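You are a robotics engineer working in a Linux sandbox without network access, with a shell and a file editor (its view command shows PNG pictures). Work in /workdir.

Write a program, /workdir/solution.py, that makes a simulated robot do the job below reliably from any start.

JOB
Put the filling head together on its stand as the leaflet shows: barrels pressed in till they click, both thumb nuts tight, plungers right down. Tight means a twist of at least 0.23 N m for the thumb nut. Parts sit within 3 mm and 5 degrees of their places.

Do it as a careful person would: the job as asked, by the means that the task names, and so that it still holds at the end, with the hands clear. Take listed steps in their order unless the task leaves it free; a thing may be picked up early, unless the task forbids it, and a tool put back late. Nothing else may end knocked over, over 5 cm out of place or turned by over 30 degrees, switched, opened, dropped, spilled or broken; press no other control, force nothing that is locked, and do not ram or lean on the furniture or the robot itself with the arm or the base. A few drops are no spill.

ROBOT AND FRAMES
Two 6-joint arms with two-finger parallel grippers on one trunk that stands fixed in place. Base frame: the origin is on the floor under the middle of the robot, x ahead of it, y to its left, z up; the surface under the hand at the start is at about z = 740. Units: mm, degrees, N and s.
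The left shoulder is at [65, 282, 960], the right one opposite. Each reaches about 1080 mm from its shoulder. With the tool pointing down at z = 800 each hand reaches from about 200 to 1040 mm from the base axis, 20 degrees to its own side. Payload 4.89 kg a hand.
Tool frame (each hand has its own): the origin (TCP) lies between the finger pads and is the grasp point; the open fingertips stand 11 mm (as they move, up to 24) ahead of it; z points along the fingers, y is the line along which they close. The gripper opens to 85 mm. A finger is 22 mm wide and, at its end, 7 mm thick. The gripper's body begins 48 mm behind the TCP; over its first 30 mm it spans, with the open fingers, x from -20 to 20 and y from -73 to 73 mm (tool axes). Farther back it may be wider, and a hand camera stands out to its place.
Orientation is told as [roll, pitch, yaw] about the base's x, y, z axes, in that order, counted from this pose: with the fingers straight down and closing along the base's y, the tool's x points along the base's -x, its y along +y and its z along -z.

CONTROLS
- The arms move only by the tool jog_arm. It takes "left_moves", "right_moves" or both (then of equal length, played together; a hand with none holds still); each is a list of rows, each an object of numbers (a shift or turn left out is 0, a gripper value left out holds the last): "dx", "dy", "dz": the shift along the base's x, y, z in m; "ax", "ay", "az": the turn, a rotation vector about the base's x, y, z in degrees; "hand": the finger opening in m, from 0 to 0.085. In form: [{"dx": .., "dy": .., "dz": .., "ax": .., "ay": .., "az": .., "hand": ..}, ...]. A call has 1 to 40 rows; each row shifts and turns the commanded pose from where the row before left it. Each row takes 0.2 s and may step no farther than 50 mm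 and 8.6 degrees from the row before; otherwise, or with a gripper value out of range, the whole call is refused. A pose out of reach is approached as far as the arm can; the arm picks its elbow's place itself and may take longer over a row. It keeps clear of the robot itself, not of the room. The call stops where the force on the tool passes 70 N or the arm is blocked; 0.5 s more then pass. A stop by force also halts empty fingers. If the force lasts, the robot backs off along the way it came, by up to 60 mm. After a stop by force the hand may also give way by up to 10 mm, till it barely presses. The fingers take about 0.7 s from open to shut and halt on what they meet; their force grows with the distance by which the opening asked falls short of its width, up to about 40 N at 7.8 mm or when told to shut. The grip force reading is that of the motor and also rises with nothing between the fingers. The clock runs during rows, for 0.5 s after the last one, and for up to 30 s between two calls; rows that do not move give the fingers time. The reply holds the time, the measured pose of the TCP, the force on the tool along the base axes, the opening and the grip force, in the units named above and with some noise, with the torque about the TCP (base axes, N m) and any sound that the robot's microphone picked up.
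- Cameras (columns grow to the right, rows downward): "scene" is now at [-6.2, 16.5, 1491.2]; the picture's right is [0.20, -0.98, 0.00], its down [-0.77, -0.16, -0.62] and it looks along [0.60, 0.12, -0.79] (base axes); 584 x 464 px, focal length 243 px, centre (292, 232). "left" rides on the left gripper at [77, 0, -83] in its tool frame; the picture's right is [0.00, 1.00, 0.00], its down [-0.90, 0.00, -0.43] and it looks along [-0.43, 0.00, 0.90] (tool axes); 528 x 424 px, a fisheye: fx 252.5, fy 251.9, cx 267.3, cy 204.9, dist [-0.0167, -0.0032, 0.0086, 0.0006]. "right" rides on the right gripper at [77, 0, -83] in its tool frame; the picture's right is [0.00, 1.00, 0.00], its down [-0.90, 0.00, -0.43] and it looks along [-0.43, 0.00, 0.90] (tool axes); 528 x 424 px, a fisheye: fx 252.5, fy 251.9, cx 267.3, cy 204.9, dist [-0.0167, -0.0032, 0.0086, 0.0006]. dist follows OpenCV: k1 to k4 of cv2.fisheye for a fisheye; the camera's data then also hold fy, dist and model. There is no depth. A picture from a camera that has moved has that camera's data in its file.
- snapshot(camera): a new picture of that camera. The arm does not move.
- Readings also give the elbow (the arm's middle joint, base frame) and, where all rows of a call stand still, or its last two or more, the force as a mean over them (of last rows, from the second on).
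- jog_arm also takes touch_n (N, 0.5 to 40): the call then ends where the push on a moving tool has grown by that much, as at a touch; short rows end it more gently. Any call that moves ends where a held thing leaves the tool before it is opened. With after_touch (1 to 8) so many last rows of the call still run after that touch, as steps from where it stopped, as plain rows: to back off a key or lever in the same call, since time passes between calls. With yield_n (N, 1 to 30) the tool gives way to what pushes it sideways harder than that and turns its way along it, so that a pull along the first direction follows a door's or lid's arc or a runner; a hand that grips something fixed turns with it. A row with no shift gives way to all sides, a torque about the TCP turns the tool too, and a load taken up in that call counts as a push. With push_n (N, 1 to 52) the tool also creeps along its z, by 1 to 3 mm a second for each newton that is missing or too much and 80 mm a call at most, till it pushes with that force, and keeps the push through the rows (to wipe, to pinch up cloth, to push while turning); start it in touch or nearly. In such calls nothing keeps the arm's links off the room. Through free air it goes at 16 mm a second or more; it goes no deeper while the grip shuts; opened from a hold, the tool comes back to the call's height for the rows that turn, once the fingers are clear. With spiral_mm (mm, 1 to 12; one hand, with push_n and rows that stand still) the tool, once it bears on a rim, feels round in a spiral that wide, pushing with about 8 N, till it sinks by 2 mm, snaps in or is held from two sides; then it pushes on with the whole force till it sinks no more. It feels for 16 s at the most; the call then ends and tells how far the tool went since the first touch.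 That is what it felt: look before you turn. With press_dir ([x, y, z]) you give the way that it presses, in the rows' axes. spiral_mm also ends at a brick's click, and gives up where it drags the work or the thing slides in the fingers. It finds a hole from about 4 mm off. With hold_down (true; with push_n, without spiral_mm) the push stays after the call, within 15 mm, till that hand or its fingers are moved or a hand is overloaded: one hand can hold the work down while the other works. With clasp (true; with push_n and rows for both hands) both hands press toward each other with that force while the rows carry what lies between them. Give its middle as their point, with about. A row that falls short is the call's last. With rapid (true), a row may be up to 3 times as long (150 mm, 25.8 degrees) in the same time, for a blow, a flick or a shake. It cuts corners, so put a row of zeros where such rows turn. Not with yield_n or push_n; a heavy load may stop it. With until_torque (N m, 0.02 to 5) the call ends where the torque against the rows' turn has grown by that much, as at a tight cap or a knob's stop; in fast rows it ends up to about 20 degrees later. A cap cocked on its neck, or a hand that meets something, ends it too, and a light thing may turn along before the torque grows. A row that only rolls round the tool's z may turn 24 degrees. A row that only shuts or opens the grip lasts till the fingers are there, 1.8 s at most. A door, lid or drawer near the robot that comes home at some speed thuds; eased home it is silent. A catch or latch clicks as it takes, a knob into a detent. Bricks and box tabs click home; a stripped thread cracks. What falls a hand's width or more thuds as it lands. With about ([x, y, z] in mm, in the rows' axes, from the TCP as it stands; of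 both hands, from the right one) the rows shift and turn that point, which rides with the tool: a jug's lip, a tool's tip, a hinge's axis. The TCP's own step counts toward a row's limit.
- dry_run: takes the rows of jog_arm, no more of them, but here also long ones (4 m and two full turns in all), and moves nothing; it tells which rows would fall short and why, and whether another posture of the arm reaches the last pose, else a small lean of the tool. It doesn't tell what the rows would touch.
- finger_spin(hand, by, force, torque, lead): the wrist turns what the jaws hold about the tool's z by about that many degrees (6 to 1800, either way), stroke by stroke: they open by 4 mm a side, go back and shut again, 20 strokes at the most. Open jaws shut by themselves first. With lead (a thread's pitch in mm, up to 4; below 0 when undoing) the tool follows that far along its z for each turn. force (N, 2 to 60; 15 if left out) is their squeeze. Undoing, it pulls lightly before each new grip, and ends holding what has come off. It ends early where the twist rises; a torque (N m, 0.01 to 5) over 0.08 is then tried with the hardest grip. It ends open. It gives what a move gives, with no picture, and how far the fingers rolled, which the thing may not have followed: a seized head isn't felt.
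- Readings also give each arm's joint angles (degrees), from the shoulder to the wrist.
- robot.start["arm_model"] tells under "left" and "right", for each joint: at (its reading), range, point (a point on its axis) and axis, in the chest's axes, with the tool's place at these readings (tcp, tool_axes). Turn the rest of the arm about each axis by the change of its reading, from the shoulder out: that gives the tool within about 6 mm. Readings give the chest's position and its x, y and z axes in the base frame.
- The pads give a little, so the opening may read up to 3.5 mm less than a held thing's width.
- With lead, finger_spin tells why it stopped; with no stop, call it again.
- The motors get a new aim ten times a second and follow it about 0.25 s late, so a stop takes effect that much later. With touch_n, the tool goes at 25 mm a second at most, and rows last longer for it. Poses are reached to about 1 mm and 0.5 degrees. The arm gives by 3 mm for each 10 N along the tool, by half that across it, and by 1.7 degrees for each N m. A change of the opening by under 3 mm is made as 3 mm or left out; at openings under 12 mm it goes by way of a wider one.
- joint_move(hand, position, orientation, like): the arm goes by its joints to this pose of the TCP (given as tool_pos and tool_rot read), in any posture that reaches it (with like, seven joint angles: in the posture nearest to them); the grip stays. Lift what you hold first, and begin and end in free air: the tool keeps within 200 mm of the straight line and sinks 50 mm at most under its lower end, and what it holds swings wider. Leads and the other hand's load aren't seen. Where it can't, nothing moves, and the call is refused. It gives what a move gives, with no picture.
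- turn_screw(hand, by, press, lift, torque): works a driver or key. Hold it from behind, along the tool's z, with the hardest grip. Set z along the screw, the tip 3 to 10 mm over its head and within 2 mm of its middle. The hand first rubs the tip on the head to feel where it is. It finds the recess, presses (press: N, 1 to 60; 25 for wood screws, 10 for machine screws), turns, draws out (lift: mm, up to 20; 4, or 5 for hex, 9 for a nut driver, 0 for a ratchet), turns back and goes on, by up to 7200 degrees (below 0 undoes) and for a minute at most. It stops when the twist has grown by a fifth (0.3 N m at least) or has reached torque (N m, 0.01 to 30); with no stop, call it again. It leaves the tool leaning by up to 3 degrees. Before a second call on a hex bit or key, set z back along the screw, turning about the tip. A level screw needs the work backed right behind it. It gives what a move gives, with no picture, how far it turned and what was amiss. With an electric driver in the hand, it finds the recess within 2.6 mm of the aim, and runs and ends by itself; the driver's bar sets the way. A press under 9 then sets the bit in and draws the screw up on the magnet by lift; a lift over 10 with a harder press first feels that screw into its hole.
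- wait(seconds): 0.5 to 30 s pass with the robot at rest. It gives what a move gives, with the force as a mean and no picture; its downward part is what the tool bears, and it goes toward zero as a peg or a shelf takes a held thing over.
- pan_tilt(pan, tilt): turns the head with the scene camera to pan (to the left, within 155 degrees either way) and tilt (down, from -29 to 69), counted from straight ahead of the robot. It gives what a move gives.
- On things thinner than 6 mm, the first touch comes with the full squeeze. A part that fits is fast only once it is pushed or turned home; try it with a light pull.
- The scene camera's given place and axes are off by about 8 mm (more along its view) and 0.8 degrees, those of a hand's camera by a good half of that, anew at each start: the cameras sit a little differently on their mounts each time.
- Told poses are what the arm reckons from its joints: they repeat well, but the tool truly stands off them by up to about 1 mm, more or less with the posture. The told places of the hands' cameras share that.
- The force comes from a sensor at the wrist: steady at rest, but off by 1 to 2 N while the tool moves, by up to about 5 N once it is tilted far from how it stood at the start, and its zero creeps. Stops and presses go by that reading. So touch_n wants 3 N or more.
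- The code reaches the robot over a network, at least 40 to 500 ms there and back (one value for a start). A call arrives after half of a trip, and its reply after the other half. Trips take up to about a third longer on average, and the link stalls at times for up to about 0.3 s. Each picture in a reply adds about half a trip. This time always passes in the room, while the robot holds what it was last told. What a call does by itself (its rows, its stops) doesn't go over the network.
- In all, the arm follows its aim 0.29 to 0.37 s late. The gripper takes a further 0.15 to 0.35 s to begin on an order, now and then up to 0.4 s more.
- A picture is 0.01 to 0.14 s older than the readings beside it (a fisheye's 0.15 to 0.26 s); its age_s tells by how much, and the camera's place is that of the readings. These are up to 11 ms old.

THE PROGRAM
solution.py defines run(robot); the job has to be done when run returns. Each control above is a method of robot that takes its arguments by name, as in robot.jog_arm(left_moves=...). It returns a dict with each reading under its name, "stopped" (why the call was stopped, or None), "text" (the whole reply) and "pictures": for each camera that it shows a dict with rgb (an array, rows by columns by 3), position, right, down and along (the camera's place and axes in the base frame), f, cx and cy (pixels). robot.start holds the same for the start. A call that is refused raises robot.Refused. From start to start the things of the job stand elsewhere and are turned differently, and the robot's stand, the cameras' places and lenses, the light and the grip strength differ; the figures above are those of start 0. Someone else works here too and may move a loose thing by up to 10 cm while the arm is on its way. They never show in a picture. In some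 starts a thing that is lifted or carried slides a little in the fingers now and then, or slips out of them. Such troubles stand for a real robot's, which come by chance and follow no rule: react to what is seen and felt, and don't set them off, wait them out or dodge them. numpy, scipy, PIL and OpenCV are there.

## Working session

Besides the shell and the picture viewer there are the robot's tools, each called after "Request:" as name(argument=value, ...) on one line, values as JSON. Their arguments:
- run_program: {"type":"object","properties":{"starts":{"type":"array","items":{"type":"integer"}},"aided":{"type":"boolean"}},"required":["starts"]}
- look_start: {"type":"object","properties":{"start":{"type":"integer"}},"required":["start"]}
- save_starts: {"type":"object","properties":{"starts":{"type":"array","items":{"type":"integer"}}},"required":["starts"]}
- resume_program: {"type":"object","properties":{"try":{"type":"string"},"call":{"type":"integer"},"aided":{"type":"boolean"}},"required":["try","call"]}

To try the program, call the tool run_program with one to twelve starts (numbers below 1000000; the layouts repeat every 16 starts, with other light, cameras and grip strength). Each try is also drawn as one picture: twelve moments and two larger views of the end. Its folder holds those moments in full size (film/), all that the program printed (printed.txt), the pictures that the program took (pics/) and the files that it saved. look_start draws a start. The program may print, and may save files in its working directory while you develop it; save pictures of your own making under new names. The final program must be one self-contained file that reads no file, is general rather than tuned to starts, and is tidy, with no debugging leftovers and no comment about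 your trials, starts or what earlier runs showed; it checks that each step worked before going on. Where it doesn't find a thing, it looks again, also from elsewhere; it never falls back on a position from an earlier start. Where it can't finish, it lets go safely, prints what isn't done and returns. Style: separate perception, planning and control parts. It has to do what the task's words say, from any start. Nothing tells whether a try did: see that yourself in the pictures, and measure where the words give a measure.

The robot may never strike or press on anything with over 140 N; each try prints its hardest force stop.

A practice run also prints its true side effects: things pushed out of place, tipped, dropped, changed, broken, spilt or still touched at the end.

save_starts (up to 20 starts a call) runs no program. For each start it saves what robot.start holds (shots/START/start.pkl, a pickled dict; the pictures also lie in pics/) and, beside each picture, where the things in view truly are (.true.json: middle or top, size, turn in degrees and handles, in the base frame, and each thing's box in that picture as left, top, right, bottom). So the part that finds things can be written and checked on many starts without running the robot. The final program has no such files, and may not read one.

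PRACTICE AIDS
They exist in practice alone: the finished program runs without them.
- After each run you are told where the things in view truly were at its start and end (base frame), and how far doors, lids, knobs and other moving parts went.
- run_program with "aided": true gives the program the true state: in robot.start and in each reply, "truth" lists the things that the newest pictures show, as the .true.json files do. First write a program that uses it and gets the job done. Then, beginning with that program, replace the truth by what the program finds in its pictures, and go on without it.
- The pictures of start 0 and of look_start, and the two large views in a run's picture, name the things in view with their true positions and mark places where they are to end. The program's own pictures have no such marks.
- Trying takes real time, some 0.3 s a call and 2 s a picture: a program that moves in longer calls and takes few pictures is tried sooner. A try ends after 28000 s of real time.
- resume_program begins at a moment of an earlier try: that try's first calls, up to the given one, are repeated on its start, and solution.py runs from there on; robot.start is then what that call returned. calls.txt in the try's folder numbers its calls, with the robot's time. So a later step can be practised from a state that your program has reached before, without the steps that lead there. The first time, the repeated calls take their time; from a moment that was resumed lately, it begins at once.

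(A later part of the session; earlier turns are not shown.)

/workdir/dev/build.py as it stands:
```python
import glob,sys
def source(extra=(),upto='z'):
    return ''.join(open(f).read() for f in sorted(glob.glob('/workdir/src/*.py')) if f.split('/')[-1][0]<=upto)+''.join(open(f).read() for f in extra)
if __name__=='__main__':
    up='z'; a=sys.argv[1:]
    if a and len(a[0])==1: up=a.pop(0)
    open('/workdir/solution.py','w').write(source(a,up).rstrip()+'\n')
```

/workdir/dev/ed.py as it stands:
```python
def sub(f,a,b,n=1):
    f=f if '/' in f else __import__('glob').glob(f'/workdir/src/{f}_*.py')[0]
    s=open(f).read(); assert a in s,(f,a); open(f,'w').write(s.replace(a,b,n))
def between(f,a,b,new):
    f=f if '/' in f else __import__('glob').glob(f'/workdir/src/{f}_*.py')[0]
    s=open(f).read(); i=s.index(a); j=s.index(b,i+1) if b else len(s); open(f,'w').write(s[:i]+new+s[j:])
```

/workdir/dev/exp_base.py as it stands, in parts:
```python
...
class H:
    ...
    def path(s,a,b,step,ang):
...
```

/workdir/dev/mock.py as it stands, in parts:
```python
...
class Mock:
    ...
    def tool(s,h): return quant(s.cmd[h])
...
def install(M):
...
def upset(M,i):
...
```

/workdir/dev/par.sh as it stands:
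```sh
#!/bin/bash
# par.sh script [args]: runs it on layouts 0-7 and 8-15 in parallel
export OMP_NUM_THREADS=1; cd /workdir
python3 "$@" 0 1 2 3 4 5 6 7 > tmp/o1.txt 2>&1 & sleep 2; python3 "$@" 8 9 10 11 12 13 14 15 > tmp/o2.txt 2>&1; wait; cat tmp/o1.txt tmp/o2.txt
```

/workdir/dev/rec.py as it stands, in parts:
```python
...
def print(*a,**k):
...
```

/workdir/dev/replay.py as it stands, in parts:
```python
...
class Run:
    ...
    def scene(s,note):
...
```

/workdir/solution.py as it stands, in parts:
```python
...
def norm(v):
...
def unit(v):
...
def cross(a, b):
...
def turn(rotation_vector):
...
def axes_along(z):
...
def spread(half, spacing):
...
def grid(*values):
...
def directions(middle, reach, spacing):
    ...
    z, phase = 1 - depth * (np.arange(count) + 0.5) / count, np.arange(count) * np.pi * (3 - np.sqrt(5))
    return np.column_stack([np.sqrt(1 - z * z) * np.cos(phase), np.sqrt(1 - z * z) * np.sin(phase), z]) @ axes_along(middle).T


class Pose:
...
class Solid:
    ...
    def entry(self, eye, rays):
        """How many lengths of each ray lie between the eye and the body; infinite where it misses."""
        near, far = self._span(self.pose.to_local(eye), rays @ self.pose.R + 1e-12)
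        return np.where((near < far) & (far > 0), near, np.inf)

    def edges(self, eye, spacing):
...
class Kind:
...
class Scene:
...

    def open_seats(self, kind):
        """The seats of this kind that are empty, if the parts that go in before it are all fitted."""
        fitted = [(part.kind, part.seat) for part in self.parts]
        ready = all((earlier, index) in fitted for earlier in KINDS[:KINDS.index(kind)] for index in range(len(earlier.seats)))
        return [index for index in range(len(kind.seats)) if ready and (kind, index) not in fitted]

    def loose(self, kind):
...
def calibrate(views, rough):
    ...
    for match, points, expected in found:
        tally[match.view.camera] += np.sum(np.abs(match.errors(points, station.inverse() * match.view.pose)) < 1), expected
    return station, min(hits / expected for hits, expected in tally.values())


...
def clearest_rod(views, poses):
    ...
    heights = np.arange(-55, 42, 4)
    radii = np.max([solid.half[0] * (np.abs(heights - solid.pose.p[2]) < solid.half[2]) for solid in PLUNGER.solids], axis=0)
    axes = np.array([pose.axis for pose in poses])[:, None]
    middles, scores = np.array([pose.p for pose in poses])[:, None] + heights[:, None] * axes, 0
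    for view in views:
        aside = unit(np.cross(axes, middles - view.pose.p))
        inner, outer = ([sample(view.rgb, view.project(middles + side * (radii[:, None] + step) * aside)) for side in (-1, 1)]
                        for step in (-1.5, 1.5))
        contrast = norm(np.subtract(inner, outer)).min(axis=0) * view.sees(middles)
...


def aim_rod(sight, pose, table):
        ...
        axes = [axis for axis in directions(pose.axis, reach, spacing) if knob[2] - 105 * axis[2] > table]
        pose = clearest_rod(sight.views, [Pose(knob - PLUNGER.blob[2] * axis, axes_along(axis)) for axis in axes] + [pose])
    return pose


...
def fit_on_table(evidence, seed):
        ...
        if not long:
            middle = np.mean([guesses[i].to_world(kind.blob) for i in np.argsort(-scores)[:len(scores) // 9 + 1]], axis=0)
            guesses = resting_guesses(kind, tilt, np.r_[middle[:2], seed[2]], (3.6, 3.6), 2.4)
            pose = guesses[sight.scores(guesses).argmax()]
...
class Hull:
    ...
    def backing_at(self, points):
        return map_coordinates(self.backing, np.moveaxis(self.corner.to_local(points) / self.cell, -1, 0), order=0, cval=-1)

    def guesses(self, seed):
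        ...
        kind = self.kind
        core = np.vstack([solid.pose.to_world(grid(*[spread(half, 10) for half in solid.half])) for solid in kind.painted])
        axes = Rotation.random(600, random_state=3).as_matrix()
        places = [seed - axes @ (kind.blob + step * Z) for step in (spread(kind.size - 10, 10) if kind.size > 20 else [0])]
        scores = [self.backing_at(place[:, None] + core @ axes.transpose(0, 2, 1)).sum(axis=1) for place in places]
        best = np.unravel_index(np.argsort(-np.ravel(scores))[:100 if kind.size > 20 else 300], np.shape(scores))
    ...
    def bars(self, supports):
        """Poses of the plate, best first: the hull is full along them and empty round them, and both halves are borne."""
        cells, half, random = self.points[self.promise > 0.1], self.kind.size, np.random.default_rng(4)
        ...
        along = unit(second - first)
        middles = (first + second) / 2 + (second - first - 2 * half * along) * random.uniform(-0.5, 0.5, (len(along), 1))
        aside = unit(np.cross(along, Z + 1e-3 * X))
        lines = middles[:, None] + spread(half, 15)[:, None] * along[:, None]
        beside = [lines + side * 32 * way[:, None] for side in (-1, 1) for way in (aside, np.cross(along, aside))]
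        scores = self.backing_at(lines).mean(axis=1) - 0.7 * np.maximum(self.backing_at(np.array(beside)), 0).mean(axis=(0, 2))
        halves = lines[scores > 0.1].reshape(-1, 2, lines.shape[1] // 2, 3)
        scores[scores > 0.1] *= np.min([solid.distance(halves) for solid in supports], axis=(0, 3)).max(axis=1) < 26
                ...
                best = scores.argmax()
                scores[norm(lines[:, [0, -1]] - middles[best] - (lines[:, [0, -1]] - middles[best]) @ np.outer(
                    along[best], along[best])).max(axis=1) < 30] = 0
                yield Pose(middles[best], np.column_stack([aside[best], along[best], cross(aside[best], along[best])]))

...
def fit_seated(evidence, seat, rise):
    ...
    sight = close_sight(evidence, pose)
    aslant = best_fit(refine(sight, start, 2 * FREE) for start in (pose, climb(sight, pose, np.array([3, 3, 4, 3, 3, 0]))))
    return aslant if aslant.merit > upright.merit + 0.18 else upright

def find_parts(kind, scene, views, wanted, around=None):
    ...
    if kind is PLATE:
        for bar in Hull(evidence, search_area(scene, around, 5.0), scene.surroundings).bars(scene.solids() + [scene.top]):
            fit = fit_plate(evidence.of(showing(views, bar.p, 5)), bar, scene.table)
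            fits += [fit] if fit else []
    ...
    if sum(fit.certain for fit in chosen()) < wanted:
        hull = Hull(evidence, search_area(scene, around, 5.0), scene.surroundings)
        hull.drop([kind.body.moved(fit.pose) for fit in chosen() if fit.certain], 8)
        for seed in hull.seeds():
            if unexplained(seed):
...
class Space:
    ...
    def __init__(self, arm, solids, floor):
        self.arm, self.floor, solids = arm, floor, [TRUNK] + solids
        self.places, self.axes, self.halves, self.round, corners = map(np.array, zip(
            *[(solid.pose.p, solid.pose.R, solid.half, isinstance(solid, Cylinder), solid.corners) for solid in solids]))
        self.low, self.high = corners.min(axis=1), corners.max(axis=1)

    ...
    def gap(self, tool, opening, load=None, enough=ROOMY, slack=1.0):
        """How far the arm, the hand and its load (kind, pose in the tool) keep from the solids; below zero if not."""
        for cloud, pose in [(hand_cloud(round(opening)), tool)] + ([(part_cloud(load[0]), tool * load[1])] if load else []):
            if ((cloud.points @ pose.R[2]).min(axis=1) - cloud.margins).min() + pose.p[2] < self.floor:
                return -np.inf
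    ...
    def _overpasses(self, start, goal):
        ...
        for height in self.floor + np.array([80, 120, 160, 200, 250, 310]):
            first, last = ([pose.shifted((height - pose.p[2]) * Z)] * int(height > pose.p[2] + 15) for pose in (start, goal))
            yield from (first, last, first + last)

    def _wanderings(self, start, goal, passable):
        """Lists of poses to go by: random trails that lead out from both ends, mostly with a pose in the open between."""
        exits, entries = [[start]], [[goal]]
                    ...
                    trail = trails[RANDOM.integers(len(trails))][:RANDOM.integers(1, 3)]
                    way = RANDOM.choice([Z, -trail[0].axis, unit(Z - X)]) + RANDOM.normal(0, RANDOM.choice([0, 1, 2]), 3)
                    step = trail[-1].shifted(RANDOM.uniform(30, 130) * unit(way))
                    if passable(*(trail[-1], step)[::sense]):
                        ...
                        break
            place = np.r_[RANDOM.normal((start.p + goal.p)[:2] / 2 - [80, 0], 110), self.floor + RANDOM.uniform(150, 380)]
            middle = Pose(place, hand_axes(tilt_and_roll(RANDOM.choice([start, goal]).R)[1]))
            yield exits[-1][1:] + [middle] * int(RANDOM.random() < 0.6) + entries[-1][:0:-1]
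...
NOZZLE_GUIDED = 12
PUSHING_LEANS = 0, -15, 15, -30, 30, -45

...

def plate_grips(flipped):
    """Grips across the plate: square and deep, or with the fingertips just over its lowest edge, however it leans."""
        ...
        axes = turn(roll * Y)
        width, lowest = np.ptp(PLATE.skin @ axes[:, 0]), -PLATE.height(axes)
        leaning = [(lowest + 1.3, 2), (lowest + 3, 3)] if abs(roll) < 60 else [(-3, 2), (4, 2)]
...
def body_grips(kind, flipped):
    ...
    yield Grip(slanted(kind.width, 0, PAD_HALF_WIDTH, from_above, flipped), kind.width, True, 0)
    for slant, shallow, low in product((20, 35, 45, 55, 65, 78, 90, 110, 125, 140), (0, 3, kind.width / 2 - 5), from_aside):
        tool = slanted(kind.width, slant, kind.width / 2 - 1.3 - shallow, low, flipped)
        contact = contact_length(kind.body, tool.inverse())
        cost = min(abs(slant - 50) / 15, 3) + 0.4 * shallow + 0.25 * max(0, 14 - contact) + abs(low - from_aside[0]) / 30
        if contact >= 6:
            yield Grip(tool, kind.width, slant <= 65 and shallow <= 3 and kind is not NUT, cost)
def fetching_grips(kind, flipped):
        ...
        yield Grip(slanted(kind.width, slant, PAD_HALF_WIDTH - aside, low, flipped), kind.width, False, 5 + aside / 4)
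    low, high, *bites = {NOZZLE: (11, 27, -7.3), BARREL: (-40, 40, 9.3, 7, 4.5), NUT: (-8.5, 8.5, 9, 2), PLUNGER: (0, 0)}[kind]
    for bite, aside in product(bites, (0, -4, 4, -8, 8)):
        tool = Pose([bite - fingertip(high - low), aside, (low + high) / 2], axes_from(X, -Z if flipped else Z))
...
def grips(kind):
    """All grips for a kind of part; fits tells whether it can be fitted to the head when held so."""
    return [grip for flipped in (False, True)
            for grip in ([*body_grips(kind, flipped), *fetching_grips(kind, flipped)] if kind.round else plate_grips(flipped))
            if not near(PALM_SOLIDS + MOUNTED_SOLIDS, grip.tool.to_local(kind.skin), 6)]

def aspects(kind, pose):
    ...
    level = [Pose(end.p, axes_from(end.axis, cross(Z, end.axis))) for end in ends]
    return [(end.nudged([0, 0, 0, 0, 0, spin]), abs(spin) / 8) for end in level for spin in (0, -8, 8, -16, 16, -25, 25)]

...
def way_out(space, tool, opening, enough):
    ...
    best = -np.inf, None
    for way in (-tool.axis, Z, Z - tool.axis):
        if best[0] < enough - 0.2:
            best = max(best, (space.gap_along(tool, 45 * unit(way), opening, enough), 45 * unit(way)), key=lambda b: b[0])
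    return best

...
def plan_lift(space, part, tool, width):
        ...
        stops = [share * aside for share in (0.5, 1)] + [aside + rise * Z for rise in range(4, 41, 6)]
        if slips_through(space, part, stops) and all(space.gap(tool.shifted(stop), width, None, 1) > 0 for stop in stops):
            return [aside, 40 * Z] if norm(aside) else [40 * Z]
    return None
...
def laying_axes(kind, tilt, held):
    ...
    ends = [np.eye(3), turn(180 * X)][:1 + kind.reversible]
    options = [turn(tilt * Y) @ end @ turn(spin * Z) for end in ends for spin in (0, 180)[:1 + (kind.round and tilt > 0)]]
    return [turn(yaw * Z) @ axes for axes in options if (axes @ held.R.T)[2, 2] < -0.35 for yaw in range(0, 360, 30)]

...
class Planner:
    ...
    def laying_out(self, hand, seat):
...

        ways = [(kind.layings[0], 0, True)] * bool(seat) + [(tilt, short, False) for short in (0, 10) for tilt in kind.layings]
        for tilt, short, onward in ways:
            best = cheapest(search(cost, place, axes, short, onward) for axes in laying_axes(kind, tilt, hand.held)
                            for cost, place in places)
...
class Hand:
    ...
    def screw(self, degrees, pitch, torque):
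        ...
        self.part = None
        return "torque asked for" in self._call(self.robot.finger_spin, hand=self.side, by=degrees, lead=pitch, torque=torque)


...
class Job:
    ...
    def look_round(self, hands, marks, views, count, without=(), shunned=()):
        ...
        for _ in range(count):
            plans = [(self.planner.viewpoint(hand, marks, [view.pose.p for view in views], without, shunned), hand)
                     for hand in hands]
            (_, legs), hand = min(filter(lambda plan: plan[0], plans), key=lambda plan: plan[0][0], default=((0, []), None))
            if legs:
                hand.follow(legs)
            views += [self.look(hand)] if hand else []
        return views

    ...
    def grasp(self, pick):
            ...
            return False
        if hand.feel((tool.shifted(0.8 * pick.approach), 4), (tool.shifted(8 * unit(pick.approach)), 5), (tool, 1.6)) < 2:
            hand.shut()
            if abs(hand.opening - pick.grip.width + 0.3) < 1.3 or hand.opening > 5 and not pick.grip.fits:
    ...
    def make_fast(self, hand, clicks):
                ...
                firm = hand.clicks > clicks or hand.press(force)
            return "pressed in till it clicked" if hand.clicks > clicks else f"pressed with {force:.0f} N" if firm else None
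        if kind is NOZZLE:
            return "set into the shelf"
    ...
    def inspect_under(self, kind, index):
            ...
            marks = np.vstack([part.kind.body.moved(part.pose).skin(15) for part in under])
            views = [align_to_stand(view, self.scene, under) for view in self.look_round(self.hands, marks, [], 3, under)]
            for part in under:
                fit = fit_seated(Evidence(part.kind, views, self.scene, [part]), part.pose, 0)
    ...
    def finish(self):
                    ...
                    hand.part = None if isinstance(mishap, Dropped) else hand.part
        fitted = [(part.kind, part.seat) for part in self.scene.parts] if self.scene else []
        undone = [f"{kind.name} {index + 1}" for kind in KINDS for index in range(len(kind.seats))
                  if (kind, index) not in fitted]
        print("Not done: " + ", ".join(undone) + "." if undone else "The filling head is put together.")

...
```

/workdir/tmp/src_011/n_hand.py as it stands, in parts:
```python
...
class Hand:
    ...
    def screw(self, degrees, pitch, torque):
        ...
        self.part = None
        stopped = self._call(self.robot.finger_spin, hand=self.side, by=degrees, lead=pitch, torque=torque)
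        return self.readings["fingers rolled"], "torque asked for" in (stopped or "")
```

```bash
cd /workdir && rm -rf tmp/src_019 && cp -r src tmp/src_019 && cp solution.py tmp/sol_before.py && PYTHONPATH=dev python3 - <<'E'
from ed import *
sub('a','''    return np.column_stack([np.sqrt(1 - z * z) * np.cos(phase), np.sqrt(1 - z * z) * np.sin(phase), z]) @ axes_along(middle).T
''','''    radius = np.sqrt(1 - z * z)
    return np.column_stack([radius * np.cos(phase), radius * np.sin(phase), z]) @ axes_along(middle).T
''')
sub('a','''        near, far = self._span(self.pose.to_local(eye), rays @ self.pose.R + 1e-12)
        return np.where((near < far) & (far > 0), near, np.inf)
''','''        first, last = self._span(self.pose.to_local(eye), rays @ self.pose.R + 1e-12)
        return np.where((first < last) & (last > 0), first, np.inf)
''')
sub('b','''    def open_seats(self, kind):
        """The seats of this kind that are empty, if the parts that go in before it are all fitted."""
        fitted = [(part.kind, part.seat) for part in self.parts]
        ready = all((earlier, index) in fitted for earlier in KINDS[:KINDS.index(kind)] for index in range(len(earlier.seats)))
        return [index for index in range(len(kind.seats)) if ready and (kind, index) not in fitted]
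''','''    def empty_seats(self, kind):
        filled = [part.seat for part in self.parts if part.kind is kind]
        return [index for index in range(len(kind.seats)) if index not in filled]

    def open_seats(self, kind):
        """The empty seats of this kind, if the parts that go in before it are all fitted."""
        return [] if any(map(self.empty_seats, KINDS[:KINDS.index(kind)])) else self.empty_seats(kind)
''')
sub('o','''        fitted = [(part.kind, part.seat) for part in self.scene.parts] if self.scene else []
        undone = [f"{kind.name} {index + 1}" for kind in KINDS for index in range(len(kind.seats))
                  if (kind, index) not in fitted]
''','''        scene = self.scene or Scene(Pose())
        undone = [f"{kind.name} {index + 1}" for kind in KINDS for index in scene.empty_seats(kind)]
''')
sub('d','''        tally[match.view.camera] += np.sum(np.abs(match.errors(points, station.inverse() * match.view.pose)) < 1), expected
''','''        errors = match.errors(points, station.inverse() * match.view.pose)
        tally[match.view.camera] += np.sum(np.abs(errors) < 1), expected
''')
sub('e','''    radii = np.max([solid.half[0] * (np.abs(heights - solid.pose.p[2]) < solid.half[2]) for solid in PLUNGER.solids], axis=0)
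''','''    radii = np.max([solid.half[0] * (np.abs(heights - solid.pose.p[2]) < solid.half[2])
                    for solid in PLUNGER.solids], axis=0)[:, None]
''')
sub('e','''        inner, outer = ([sample(view.rgb, view.project(middles + side * (radii[:, None] + step) * aside)) for side in (-1, 1)]
''','''        inner, outer = ([sample(view.rgb, view.project(middles + side * (radii + step) * aside)) for side in (-1, 1)]
''')
sub('e','''        pose = clearest_rod(sight.views, [Pose(knob - PLUNGER.blob[2] * axis, axes_along(axis)) for axis in axes] + [pose])
''','''        poses = [Pose(knob - PLUNGER.blob[2] * axis, axes_along(axis)) for axis in axes]
        pose = clearest_rod(sight.views, poses + [pose])
''')
sub('e','''            middle = np.mean([guesses[i].to_world(kind.blob) for i in np.argsort(-scores)[:len(scores) // 9 + 1]], axis=0)
''','''            elite = np.argsort(-scores)[:len(scores) // 9 + 1]
            middle = np.mean([guesses[index].to_world(kind.blob) for index in elite], axis=0)
''')
sub('e','''        return map_coordinates(self.backing, np.moveaxis(self.corner.to_local(points) / self.cell, -1, 0), order=0, cval=-1)
''','''        indices = np.moveaxis(self.corner.to_local(points) / self.cell, -1, 0)
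        return map_coordinates(self.backing, indices, order=0, cval=-1)
''')
sub('e','''        core = np.vstack([solid.pose.to_world(grid(*[spread(half, 10) for half in solid.half])) for solid in kind.painted])
''','''        core = np.vstack([solid.pose.to_world(grid(*[spread(half, 10) for half in solid.half]))
                          for solid in kind.painted])
''')
sub('e','''        places = [seed - axes @ (kind.blob + step * Z) for step in (spread(kind.size - 10, 10) if kind.size > 20 else [0])]
''','''        steps = spread(kind.size - 10, 10) if kind.size > 20 else [0]
        places = [seed - axes @ (kind.blob + step * Z) for step in steps]
''')
sub('e','''"""Poses of the plate, best first: the hull is full along them and empty round them, and both halves are borne."""''','''"""Poses of the plate, best first: the hull is full along them and empty round them, and both ends are borne."""''')
sub('e','''        middles = (first + second) / 2 + (second - first - 2 * half * along) * random.uniform(-0.5, 0.5, (len(along), 1))
''','''        play = second - first - 2 * half * along
        middles = (first + second) / 2 + play * random.uniform(-0.5, 0.5, (len(along), 1))
''')
sub('e','''        scores = self.backing_at(lines).mean(axis=1) - 0.7 * np.maximum(self.backing_at(np.array(beside)), 0).mean(axis=(0, 2))
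''','''        spill = np.maximum(self.backing_at(np.array(beside)), 0).mean(axis=(0, 2))
        scores = self.backing_at(lines).mean(axis=1) - 0.7 * spill
''')
sub('e','''                scores[norm(lines[:, [0, -1]] - middles[best] - (lines[:, [0, -1]] - middles[best]) @ np.outer(
                    along[best], along[best])).max(axis=1) < 30] = 0
''','''                scores[norm(np.cross(lines[:, [0, -1]] - middles[best], along[best])).max(axis=1) < 30] = 0
''')
sub('e','''    aslant = best_fit(refine(sight, start, 2 * FREE) for start in (pose, climb(sight, pose, np.array([3, 3, 4, 3, 3, 0]))))
''','''    lifted = climb(sight, pose, np.array([3, 3, 4, 3, 3, 0]))
    aslant = best_fit(refine(sight, start, 2 * FREE) for start in (pose, lifted))
''')
sub('e','''        for bar in Hull(evidence, search_area(scene, around, 5.0), scene.surroundings).bars(scene.solids() + [scene.top]):
''','''        hull = Hull(evidence, search_area(scene, around, 5.0), scene.surroundings)
        for bar in hull.bars(scene.solids() + [scene.top]):
''')
sub('l','''        self.places, self.axes, self.halves, self.round, corners = map(np.array, zip(
            *[(solid.pose.p, solid.pose.R, solid.half, isinstance(solid, Cylinder), solid.corners) for solid in solids]))
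''','''        rows = [(solid.pose.p, solid.pose.R, solid.half, type(solid) is Cylinder, solid.corners) for solid in solids]
        self.places, self.axes, self.halves, self.round, corners = map(np.array, zip(*rows))
''')
sub('l','''        for cloud, pose in [(hand_cloud(round(opening)), tool)] + ([(part_cloud(load[0]), tool * load[1])] if load else []):
''','''        carried = [(part_cloud(load[0]), tool * load[1])] if load else []
        for cloud, pose in [(hand_cloud(round(opening)), tool)] + carried:
''')
sub('l','''            first, last = ([pose.shifted((height - pose.p[2]) * Z)] * int(height > pose.p[2] + 15) for pose in (start, goal))
''','''            first, last = ([pose.shifted((height - pose.p[2]) * Z)] if height > pose.p[2] + 15 else []
                           for pose in (start, goal))
''')
sub('l','''"""Lists of poses to go by: random trails that lead out from both ends, mostly with a pose in the open between."""''','''"""Lists of poses to go by: random trails that lead out from both ends, often with an open pose between them."""''')
sub('l','''                    way = RANDOM.choice([Z, -trail[0].axis, unit(Z - X)]) + RANDOM.normal(0, RANDOM.choice([0, 1, 2]), 3)
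''','''                    way = RANDOM.normal(RANDOM.choice([Z, -trail[0].axis, unit(Z - X)]), RANDOM.choice([0, 1, 2]))
''')
sub('l','''            place = np.r_[RANDOM.normal((start.p + goal.p)[:2] / 2 - [80, 0], 110), self.floor + RANDOM.uniform(150, 380)]
''','''            place = RANDOM.normal((start.p + goal.p) / 2 - 80 * X, 110)
            place[2] = self.floor + RANDOM.uniform(150, 380)
''')
sub('m','''    for slant, shallow, low in product((20, 35, 45, 55, 65, 78, 90, 110, 125, 140), (0, 3, kind.width / 2 - 5), from_aside):
''','''    for slant, shallow, low in product(SLANTS, (0, 3, kind.width / 2 - 5), from_aside):
''')
sub('m','''PUSHING_LEANS =''','''SLANTS = 20, 35, 45, 55, 65, 78, 90, 110, 125, 140
SPINS = 0, -8, 8, -16, 16, -25, 25
PUSHING_LEANS =''')
sub('m','''        cost = min(abs(slant - 50) / 15, 3) + 0.4 * shallow + 0.25 * max(0, 14 - contact) + abs(low - from_aside[0]) / 30
''','''        cost = min(abs(slant - 50) / 15, 3) + 0.4 * shallow + max(0, 14 - contact) / 4 + abs(low - from_aside[0]) / 30
''')
sub('m','for spin in (0, -8, 8, -16, 16, -25, 25)]','for spin in SPINS]')
sub('m','''    low, high, *bites = {NOZZLE: (11, 27, -7.3), BARREL: (-40, 40, 9.3, 7, 4.5), NUT: (-8.5, 8.5, 9, 2), PLUNGER: (0, 0)}[kind]
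''','''    ends = {NOZZLE: (11, 27, -7.3), BARREL: (-40, 40, 9.3, 7, 4.5), NUT: (-8.5, 8.5, 9, 2), PLUNGER: (0, 0)}
    low, high, *bites = ends[kind]
''')
sub('m','''    return [grip for flipped in (False, True)
            for grip in ([*body_grips(kind, flipped), *fetching_grips(kind, flipped)] if kind.round else plate_grips(flipped))
''','''    families = (body_grips, fetching_grips) if kind.round else (plate_grips,)
    return [grip for flipped in (False, True) for family in families for grip in family(kind, flipped)
''')
sub('m','def plate_grips(flipped):','def plate_grips(kind, flipped):')
sub('m','np.ptp(PLATE.skin @ axes[:, 0]), -PLATE.height(axes)','np.ptp(kind.skin @ axes[:, 0]), -kind.height(axes)')
sub('m','''    for way in (-tool.axis, Z, Z - tool.axis):
        if best[0] < enough - 0.2:
            best = max(best, (space.gap_along(tool, 45 * unit(way), opening, enough), 45 * unit(way)), key=lambda b: b[0])
''','''    for shift in 45 * unit([-tool.axis, Z, Z - tool.axis]):
        if best[0] < enough - 0.2:
            best = max(best, (space.gap_along(tool, shift, opening, enough), shift), key=lambda option: option[0])
''')
sub('m','''        if slips_through(space, part, stops) and all(space.gap(tool.shifted(stop), width, None, 1) > 0 for stop in stops):
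''','''        gaps = (space.gap(tool.shifted(stop), width, None, 1) for stop in stops)
        if slips_through(space, part, stops) and all(gap > 0 for gap in gaps):
''')
sub('m','''    options = [turn(tilt * Y) @ end @ turn(spin * Z) for end in ends for spin in (0, 180)[:1 + (kind.round and tilt > 0)]]
''','''    spins = (0, 180) if kind.round and tilt > 0 else (0,)
    options = [turn(tilt * Y) @ end @ turn(spin * Z) for end in ends for spin in spins]
''')
sub('m','''        ways = [(kind.layings[0], 0, True)] * bool(seat) + [(tilt, short, False) for short in (0, 10) for tilt in kind.layings]
        for tilt, short, onward in ways:
''','''        ways = [(kind.layings[0], 0, True)] if seat else []
        for tilt, short, onward in ways + [(tilt, short, False) for short in (0, 10) for tilt in kind.layings]:
''')
sub('n','''        return "torque asked for" in self._call(self.robot.finger_spin, hand=self.side, by=degrees, lead=pitch, torque=torque)
''','''        stopped = self._call(self.robot.finger_spin, hand=self.side, by=degrees, lead=pitch, torque=torque)
        return "torque asked for" in stopped
''')
sub('o','''            plans = [(self.planner.viewpoint(hand, marks, [view.pose.p for view in views], without, shunned), hand)
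                     for hand in hands]
            (_, legs), hand = min(filter(lambda plan: plan[0], plans), key=lambda plan: plan[0][0], default=((0, []), None))
            if legs:
                hand.follow(legs)
            views += [self.look(hand)] if hand else []
''','''            eyes = [view.pose.p for view in views]
            plans = {hand: self.planner.viewpoint(hand, marks, eyes, without, shunned) for hand in hands}
            hand = min(filter(plans.get, hands), key=lambda hand: plans[hand][0], default=None)
            if hand:
                _, legs = plans[hand]
                if legs:
                    hand.follow(legs)
                views.append(self.look(hand))
''')
sub('o','''        if hand.feel((tool.shifted(0.8 * pick.approach), 4), (tool.shifted(8 * unit(pick.approach)), 5), (tool, 1.6)) < 2:
''','''        far, close = tool.shifted(0.8 * pick.approach), tool.shifted(8 * unit(pick.approach))
        if hand.feel((far, 4), (close, 5), (tool, 1.6)) < 2:
''')
sub('o','''            return "pressed in till it clicked" if hand.clicks > clicks else f"pressed with {force:.0f} N" if firm else None
''','''            if hand.clicks > clicks:
                return "pressed in till it clicked"
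            return f"pressed with {CLICK_FORCES[-1]:.0f} N" if firm else None
''')
sub('o','''            views = [align_to_stand(view, self.scene, under) for view in self.look_round(self.hands, marks, [], 3, under)]
''','''            views = self.look_round(self.hands, marks, [], 3, under)
            views = [align_to_stand(view, self.scene, under) for view in views]
''')
E
python3 dev/build.py; awk 'length>120{print FILENAME":"FNR":"length}' src/*.py; cat dev/tc.sh; head -c 900 dev/t_cases.py; echo; head -c 700 dev/t_parts.py; cat tmp/plate_idx.txt
```

```text
#!/bin/bash
# tc.sh kind [indices]
export OMP_NUM_THREADS=1; cd /workdir; k=$1; shift
python3 dev/t_cases.py $k 0 2 "$@" > tmp/c1.txt 2>&1 & sleep 2; python3 dev/t_cases.py $k 1 2 "$@" > tmp/c2.txt 2>&1; wait; cat tmp/c1.txt tmp/c2.txt | sort -n
"""python3 dev/t_cases.py kindprefix|all part nparts [indices]: replays the recorded searches"""
from replay import *
C=pickle.load(open('/workdir/tmp/cases.pkl','rb')); runs={}; k,n=int(sys.argv[2]),int(sys.argv[3]); only=list(map(int,sys.argv[4:])); FITS=[]
_fr=sol.fit_resting
def fr(*a): f=_fr(*a); FITS.append(f); return f
sol.fit_resting=fr
for i,c in list(enumerate(C))[k::n]:
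    if not(sys.argv[1]=='all' or c['kind'].startswith(sys.argv[1])) or only and i not in only: continue
    if c['run'] not in runs: runs={c['run']:Run(c['run'])}
    r=runs[c['run']]; r.use(c['note']); sc=r.scene(c["note"]); sc.bounds[0,0]=-424; kind=KIND[c['kind']]; V=[r.view(x) for x in c['snaps']]
    T=[t for t in c['truth'] if all(norm(p.pose.p-t['centre'])>5 for p in sc.parts if p.kind is kind)]; want=len(kind.seats)-sum(p.kind is kind for p in sc.parts)
    around=None if len(V)>3 else np.array([v.pose.
from lib import *
mode=sys.argv[1]
if mode=='free': sol.table_seeds=lambda *a:[]
for i in map(int,sys.argv[2:]):
    s,cams,V0,V,T,st=calibrated(i,range(7)); V=V0+V
    sc=Scene(st); find_surroundings(sc,V); line=f'{i}:'
    for k in (PLATE,PLUNGER,NOZZLE,BARREL,NUT):
        t=time.time(); n=len(k.seats); ps=find_parts(k,sc,V,n); sc.parts+=ps[:n]
        def err(pose):
            tt=min([t for t in T if t['name']==NAME[k.name]],key=lambda t:norm(pose.p-t['centre'])); e=pose.p-st.p+true_station(i).p-tt['centre']
            a=angle(pose.axis,Z); return e,(min(abs(a-tt['tilt']),abs(180-a-tt['tilt'])) if k in(BARREL,) else abs(a-tt['tilt']))
        E=[err(p.pose) for p in ps[:n]]
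        lin12 42 43 44 64 65 73 74 78 79 83 84 86 104 130 131 132 133 134 144 145 146 156 157 167 168 169 188 195 196 197 231 232 238 239 240 241 243 247 250 254 257
```

```bash
cd /workdir && (timeout 570 dev/tc.sh all 12 42 64 74 84 104 131 144 157 168 195 231 240 250 0 5 10 20 30 50 60 70 90 100 110 120 140 150 | cut -c1-130); tail -c 500 dev/t_cases.py
```

```text
0 nozzle 3v 2s  err0.4 tilt180/180 m0.90 s0.64 | false m0.75 s0.20 [-192.  176.   14.]
5 nozzle 3v 2s  err0.6 tilt180/180 m0.87 s0.66 | false m0.75 s0.22 [-72.  74.  10.]
10 barrel 3v 2s MISSED err0.6 tilt90/90 m0.81 s0.61 
12 guide plate 22v 10s  err0.7 tilt1/0 m0.82 s0.63 
20 barrel 3v 1s  err0.8 tilt90/90 m0.78 s0.64 
30 guide plate 22v 10s  err0.7 tilt0/0 m0.83 s0.63 
42 guide plate 3v 2s  err1.1 tilt56/56 m0.77 s0.54 
50 guide plate 20v 16s  err0.6 tilt31/32 m0.82 s0.46 
60 nozzle 17v 6s  err0.9 tilt90/89 m0.87 s0.67 | false m0.70 s0.26 [-357.   97.   27.]
64 guide plate 3v 2s  err0.7 tilt2/0 m0.81 s0.63 
70 guide plate 22v 10s  err0.5 tilt1/0 m0.84 s0.65 
74 guide plate 17v 9s  err0.9 tilt0/0 m0.83 s0.65 
84 guide plate 3v 3s  err0.9 tilt0/0 m0.83 s0.67 | false m0.68 s0.07 [-279.  244.   -8.]
90 barrel 3v 3s  err1.8 tilt1/0 m0.62 s0.56 | false m0.45 s-0.29 [99. 59. 55.]
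100 barrel 3v 1s  err1.2 tilt90/90 m0.83 s0.66 
104 guide plate 22v 10s  err0.5 tilt0/0 
110 barrel 3v 1s  err1.1 tilt90/90 m0.79 s0.61 
120 nozzle 3v 2s  err1.0 tilt89/87 m0.88 s0.48 | false m0.68 s0.12 [-204. -215.   27.]
131 guide plate 3v 2s  err0.8 tilt5/5 m0.85 s0.57 
140 nozzle 3v 2s  err1.2 tilt90/89 m0.90 s0.55 | false m0.72 s0.22 [-195.   74.   27.]
144 guide plate 3v 4s  err0.4 tilt27/29 m0.87 s0.53 
150 guide plate 20v 20s  err1.1 tilt89/90 m0.76 s0.49 | false m0.51 s-0.08 [-6. -7. 23.]
157 guide plate 3v 2s  err0.8 tilt0/0 m0.84 s0.56 
168 guide plate 17v 27s  err0.8 tilt67/67 m0.78 s0.45 | false m0.64 s-0.01 [-23.  -3.  72.]
195 guide plate 3v 2s  err2.0 tilt56/56 m0.76 s0.59 
231 guide plate 3v 2s  err0.9 tilt1/0 m0.81 s0.59 
240 guide plate 3v 2s  err1.0 tilt0/0 m0.80 s0.53 
250 guide plate 3v 3s  err1.1 tilt0/0 m0.78 s0.58 
if f.pose is p.pose]; e=norm(p.pose.p-u['centre']); out.append(f"{'BAD ' if e>3 or abs(a-b)>5 else ''}err{e:.1f} tilt{a:.0f}/{b}"+(f' m{f[0].match:.2f} s{f[0].share:.2f}' if f else ''))
    false=[f for f in FITS if all(norm(f.pose.p-u['centre'])>12 for u in c['truth'])]; f=best_fit(false)
    print(i,c['kind'],f'{len(V)}v {t:.0f}s','MISSED' if len(P)<min(want,len(T)) else '','; '.join(out),f'| false m{f.match:.2f} s{f.share:.2f} {sc.station.to_local(f.pose.p).round()}' if f else '',flush=True)
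```

```bash
cd /workdir && timeout 575 dev/par.sh dev/mock.py upset3 | cut -c1-220
```

```text
(no output)
```

```bash
cd /workdir && sleep 60; cat tmp/o1.txt tmp/o2.txt | cut -c1-250; pgrep -f mock.py | wc -l; cp solution.py tmp/sol_after.py; cp tmp/sol_before.py solution.py; OMP_NUM_THREADS=1 python3 dev/t_cases.py all 0 1 10 | cut -c1-130; cp tmp/sol_after.py solution.py
```

```text
0: ok t1064 calls281 snaps90 lay4 single0/12 slowest2 real38 ['guid32', 'plun88', 'nozz72', 'barr0', 'barr0', 'thum90', 'thum180']  
1: ok t1205 calls312 snaps98 lay6 single0/12 slowest2 real54 ['guid0', 'plun88', 'nozz180', 'nozz72', 'nozz72', 'barr0', 'thum90', 'thum180']  
8: ok t1226 calls319 snaps101 lay6 single0/12 slowest3 real64 ['guid32', 'plun88', 'thum180', 'thum90', 'push']  1x No guide plate can be gripped as it lies.
9: ok t1223 calls311 snaps98 lay6 single0/12 slowest3 real56 ['guid90', 'plun88', 'plun88', 'nozz180', 'nozz180', 'thum90', 'thum180']  
10: ok t1231 calls321 snaps102 lay7 single0/12 slowest2 real50 ['guid90', 'plun88', 'nozz72', 'nozz180', 'barr0', 'thum90', 'thum180']  
11: ok t1180 calls308 snaps98 lay6 single0/12 slowest3 real48 ['guid32', 'plun88', 'nozz72', 'nozz180', 'barr0', 'barr0', 'thum180', 'thum90']  
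12: ok t1260 calls328 snaps102 lay7 single0/12 slowest3 real54 ['guid0', 'plun88', 'plun88', 'nozz180', 'nozz180', 'barr0', 'barr0', 'thum90', 'thum90']  
13: ok t1233 calls319 snaps101 lay7 single0/12 slowest3 real62 ['guid90', 'plun88', 'nozz72', 'barr0', 'thum90', 'thum180']  
14: ok t1246 calls319 snaps100 lay7 single1/12 slowest4 real66 ['guid25', 'plun88', 'plun88', 'nozz180', 'nozz72', 'nozz72', 'barr0', 'barr0', 'thum180', 'thum90']  
15: ok t1223 calls321 snaps102 lay7 single0/12 slowest2 real63 ['guid0', 'plun88', 'barr0', 'thum180', 'thum180']  
0
10 barrel 3v 2s MISSED err0.6 tilt90/90 m0.81 s0.61 
```

```bash
cd /workdir && export OMP_NUM_THREADS=1; (timeout 400 python3 dev/mock.py upset3 3 4 5 6 7 > tmp/o2.txt 2>&1 &); V=1 timeout 400 python3 -u dev/mock.py upset3 2 2>&1 | cut -c1-200 | tail -40; cat tmp/o2.txt | cut -c1-250
```

```text
=== nozzle left direct=True at[-189.   92.   14.] tilt90 slant55 w28 cost0.3 open44 lean35 1.1s
Nozzle 1 is set into the shelf.
=== nozzle left direct=False at[-158.  159.   27.] tilt180 slant125 w28 cost3.2 open44 lean55 0.7s
=== nozzle left direct=True at[-206.  200.   14.] tilt89 slant55 w28 cost0.3 open44 lean34 1.5s
Nozzle 2 is set into the shelf.
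=== nozzle left direct=False at[-73.  92.  14.] tilt90 slant105 w12 cost4.5 open22 lean15 0.4s
=== nozzle left direct=True at[-240.   99.   14.] tilt90 slant55 w28 cost0.3 open44 lean35 3.1s
Nozzle 3 is set into the shelf.
=== barrel right direct=True at[ -67. -254.   40.] tilt0 slant0 w22 cost0.0 open38 lean0 1.1s
Barrel 1 is pressed in till it clicked.
=== barrel left direct=True at[155. 255.  11.] tilt90 slant55 w22 cost0.3 open38 lean35 0.4s
Barrel 2 is pressed in till it clicked.
=== barrel left direct=True at[-33. 180.  11.] tilt90 slant65 w22 cost2.6 open28 lean26 1.9s
Barrel 3 is pressed in till it clicked.
None
No guide plate can be gripped as it lies.
None
No guide plate can be gripped as it lies.
None
No guide plate can be gripped as it lies.
None
No guide plate can be gripped as it lies.
None
No guide plate can be gripped as it lies.
None
No guide plate can be gripped as it lies.
None
No guide plate can be gripped as it lies.
None
No guide plate can be gripped as it lies.
None
No guide plate can be gripped as it lies.
None
No guide plate can be gripped as it lies.
None
No guide plate can be gripped as it lies.
3: ok t1129 calls291 snaps94 lay5 single0/12 slowest2 real47 ['guid90', 'plun88', 'nozz180', 'barr0', 'thum90', 'thum180']  
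4: ok t1162 calls306 snaps98 lay6 single0/12 slowest2 real52 ['guid25', 'plun88', 'thum90', 'thum180']  
5: ok t1214 calls316 snaps102 lay7 single0/12 slowest3 real62 ['guid32', 'nozz180', 'thum90', 'thum90']  
6: ok t1104 calls286 snaps94 lay5 single0/12 slowest2 real42 ['guid32', 'plun88', 'barr0', 'thum90', 'thum90']  
7: ok t1149 calls297 snaps94 lay5 single0/12 slowest2 real43 ['guid25', 'plun88', 'plun88', 'nozz72', 'barr0', 'barr0', 'thum90', 'thum90']  
```

```bash
cd /workdir && cat > tmp/t2.py <<'E'
import sys; sys.path.insert(0,'/workdir/dev')
from mock import *
M=Mock(2,3*16+2); install(M); upset(M,2); p=[p for p in M.sc.parts if p.kind is PLATE][0]; L=M.sc.station.inverse()*p.pose
print(M.ev,L.p.round(),L.R.round(2)); print([(q.kind.name[:4],M.sc.station.to_local(q.pose.p).round()) for q in M.sc.parts if q.kind in(NUT,PLUNGER)])
E
python3 tmp/t2.py
```

```text
['guid90', 'nozz180', 'barr0', 'thum180', 'thum90'] [ 93. -10.  18.] [[ 0.    0.05  1.  ]
 [-0.    1.   -0.05]
 [-1.    0.    0.  ]]
[('plun', array([  10., -171.,   62.])), ('plun', array([  10., -215.,   62.])), ('plun', array([  11., -259.,   62.])), ('thum', array([-128., -153.,    8.])), ('thum', array([-162.,  345.,   14.]))]
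```

```bash
cd /workdir && cat >> tmp/t2.py <<'E'
sc=M.sc
for kind in KINDS[:2]:
    for j,o in enumerate([o for o in sc.parts if o.kind is kind]): o.pose=sc.seat(kind,j); o.seat=j
for s in sc.surroundings: print('sur',sc.station.to_local(s.pose.p).round(),s.half.round())
job=Job(M); P=Planner(sc,job.hands); h=job.hands[0]; sp=P.space(h,[p],parked=True); out=[]
for g in grips(PLATE):
    for fr,_ in aspects(PLATE,p.pose):
        t=fr*g.tool
        if t.axis[2]<-.42: out.append((round(sp.gap(t,g.width,None,6),1),round(sp.body_gap(hand_cloud(round(g.width)),t,6),1),round(g.width),round(angle(t.axis,-Z)),sc.station.to_local(t.p).round().tolist()))
for o in sorted(out,reverse=True)[:8]: print(o)
E
python3 tmp/t2.py
```

```text
['guid90', 'nozz180', 'barr0', 'thum180', 'thum90'] [ 93. -10.  18.] [[ 0.    0.05  1.  ]
 [-0.    1.   -0.05]
 [-1.    0.    0.  ]]
[('plun', array([  10., -171.,   62.])), ('plun', array([  10., -215.,   62.])), ('plun', array([  11., -259.,   62.])), ('thum', array([-128., -153.,    8.])), ('thum', array([-162.,  345.,   14.]))]
sur [422.  -0. 750.] [  50. 1500.  750.]
sur [ 111. -109.  133.] [  1. 210. 141.]
sur [ 206. -111.  132.] [  1. 210. 141.]
sur [ 189. -604.  133.] [  1. 210. 141.]
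sur [ 283. -605.  132.] [  1. 210. 141.]
(np.float64(-7.0), np.float64(-7.0), 19, 18, [88.0, 60.0, 45.0])
(np.float64(-7.0), np.float64(-7.0), 19, 18, [88.0, 60.0, 45.0])
(np.float64(-7.4), np.float64(-7.4), 19, 18, [83.0, -80.0, 38.0])
(np.float64(-7.4), np.float64(-7.4), 19, 18, [83.0, -80.0, 38.0])
(np.float64(-8.0), np.float64(-8.0), 19, 18, [81.0, -80.0, 45.0])
(np.float64(-8.0), np.float64(-8.0), 19, 18, [81.0, -80.0, 45.0])
(np.float64(-8.8), np.float64(-8.8), 19, 18, [86.0, 20.0, 45.0])
(np.float64(-8.8), np.float64(-8.8), 19, 18, [86.0, 20.0, 45.0])
```

```bash
cd /workdir && python3 dev/build.py && cp solution.py tmp/final_v1.py && rm -rf tmp/src_v1 && cp -r src tmp/src_v1 && python3 -m py_compile solution.py && grep -c "" solution.py && grep -nE "truth|pickle|open\(|development|TODO" solution.py; grep -nE "^\s*#" solution.py | grep -v "====" | cut -c1-150
```

```text
2565
19:# Geometry
253:# Models: the station, the parts and the gripper
258:# The station's frame stands on the table under the middle hole of the shelf, with x to the rear.
266:# Solids, and the rims of the holes in them as flat discs.
461:# Perception: cameras and colours
670:# Perception: the station
866:# Perception: the parts
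869:# How a pose may vary (shifts, then turns): on a level top, freely, in a seat, and between the fingers.
1275:# Planning: reach
1369:# Planning: free space
1376:# The balls that stand for an arm: the limb of each, and how far along it. The upper arm may meet the trunk's box.
1543:# Planning: grips, picks and placements
1946:# Control: one hand
2089:# The job
2092:# Poses (x, y, z, yaw, lean) from which the left hand looks; the right mirrors them.
2093:# The lookouts are told from the table's level under the robot, the others in the station's frame.
2125:    # Getting about
2167:    # Looking
2252:    # Picking up and laying down
2316:    # Fitting
2463:    # The course of the job
```

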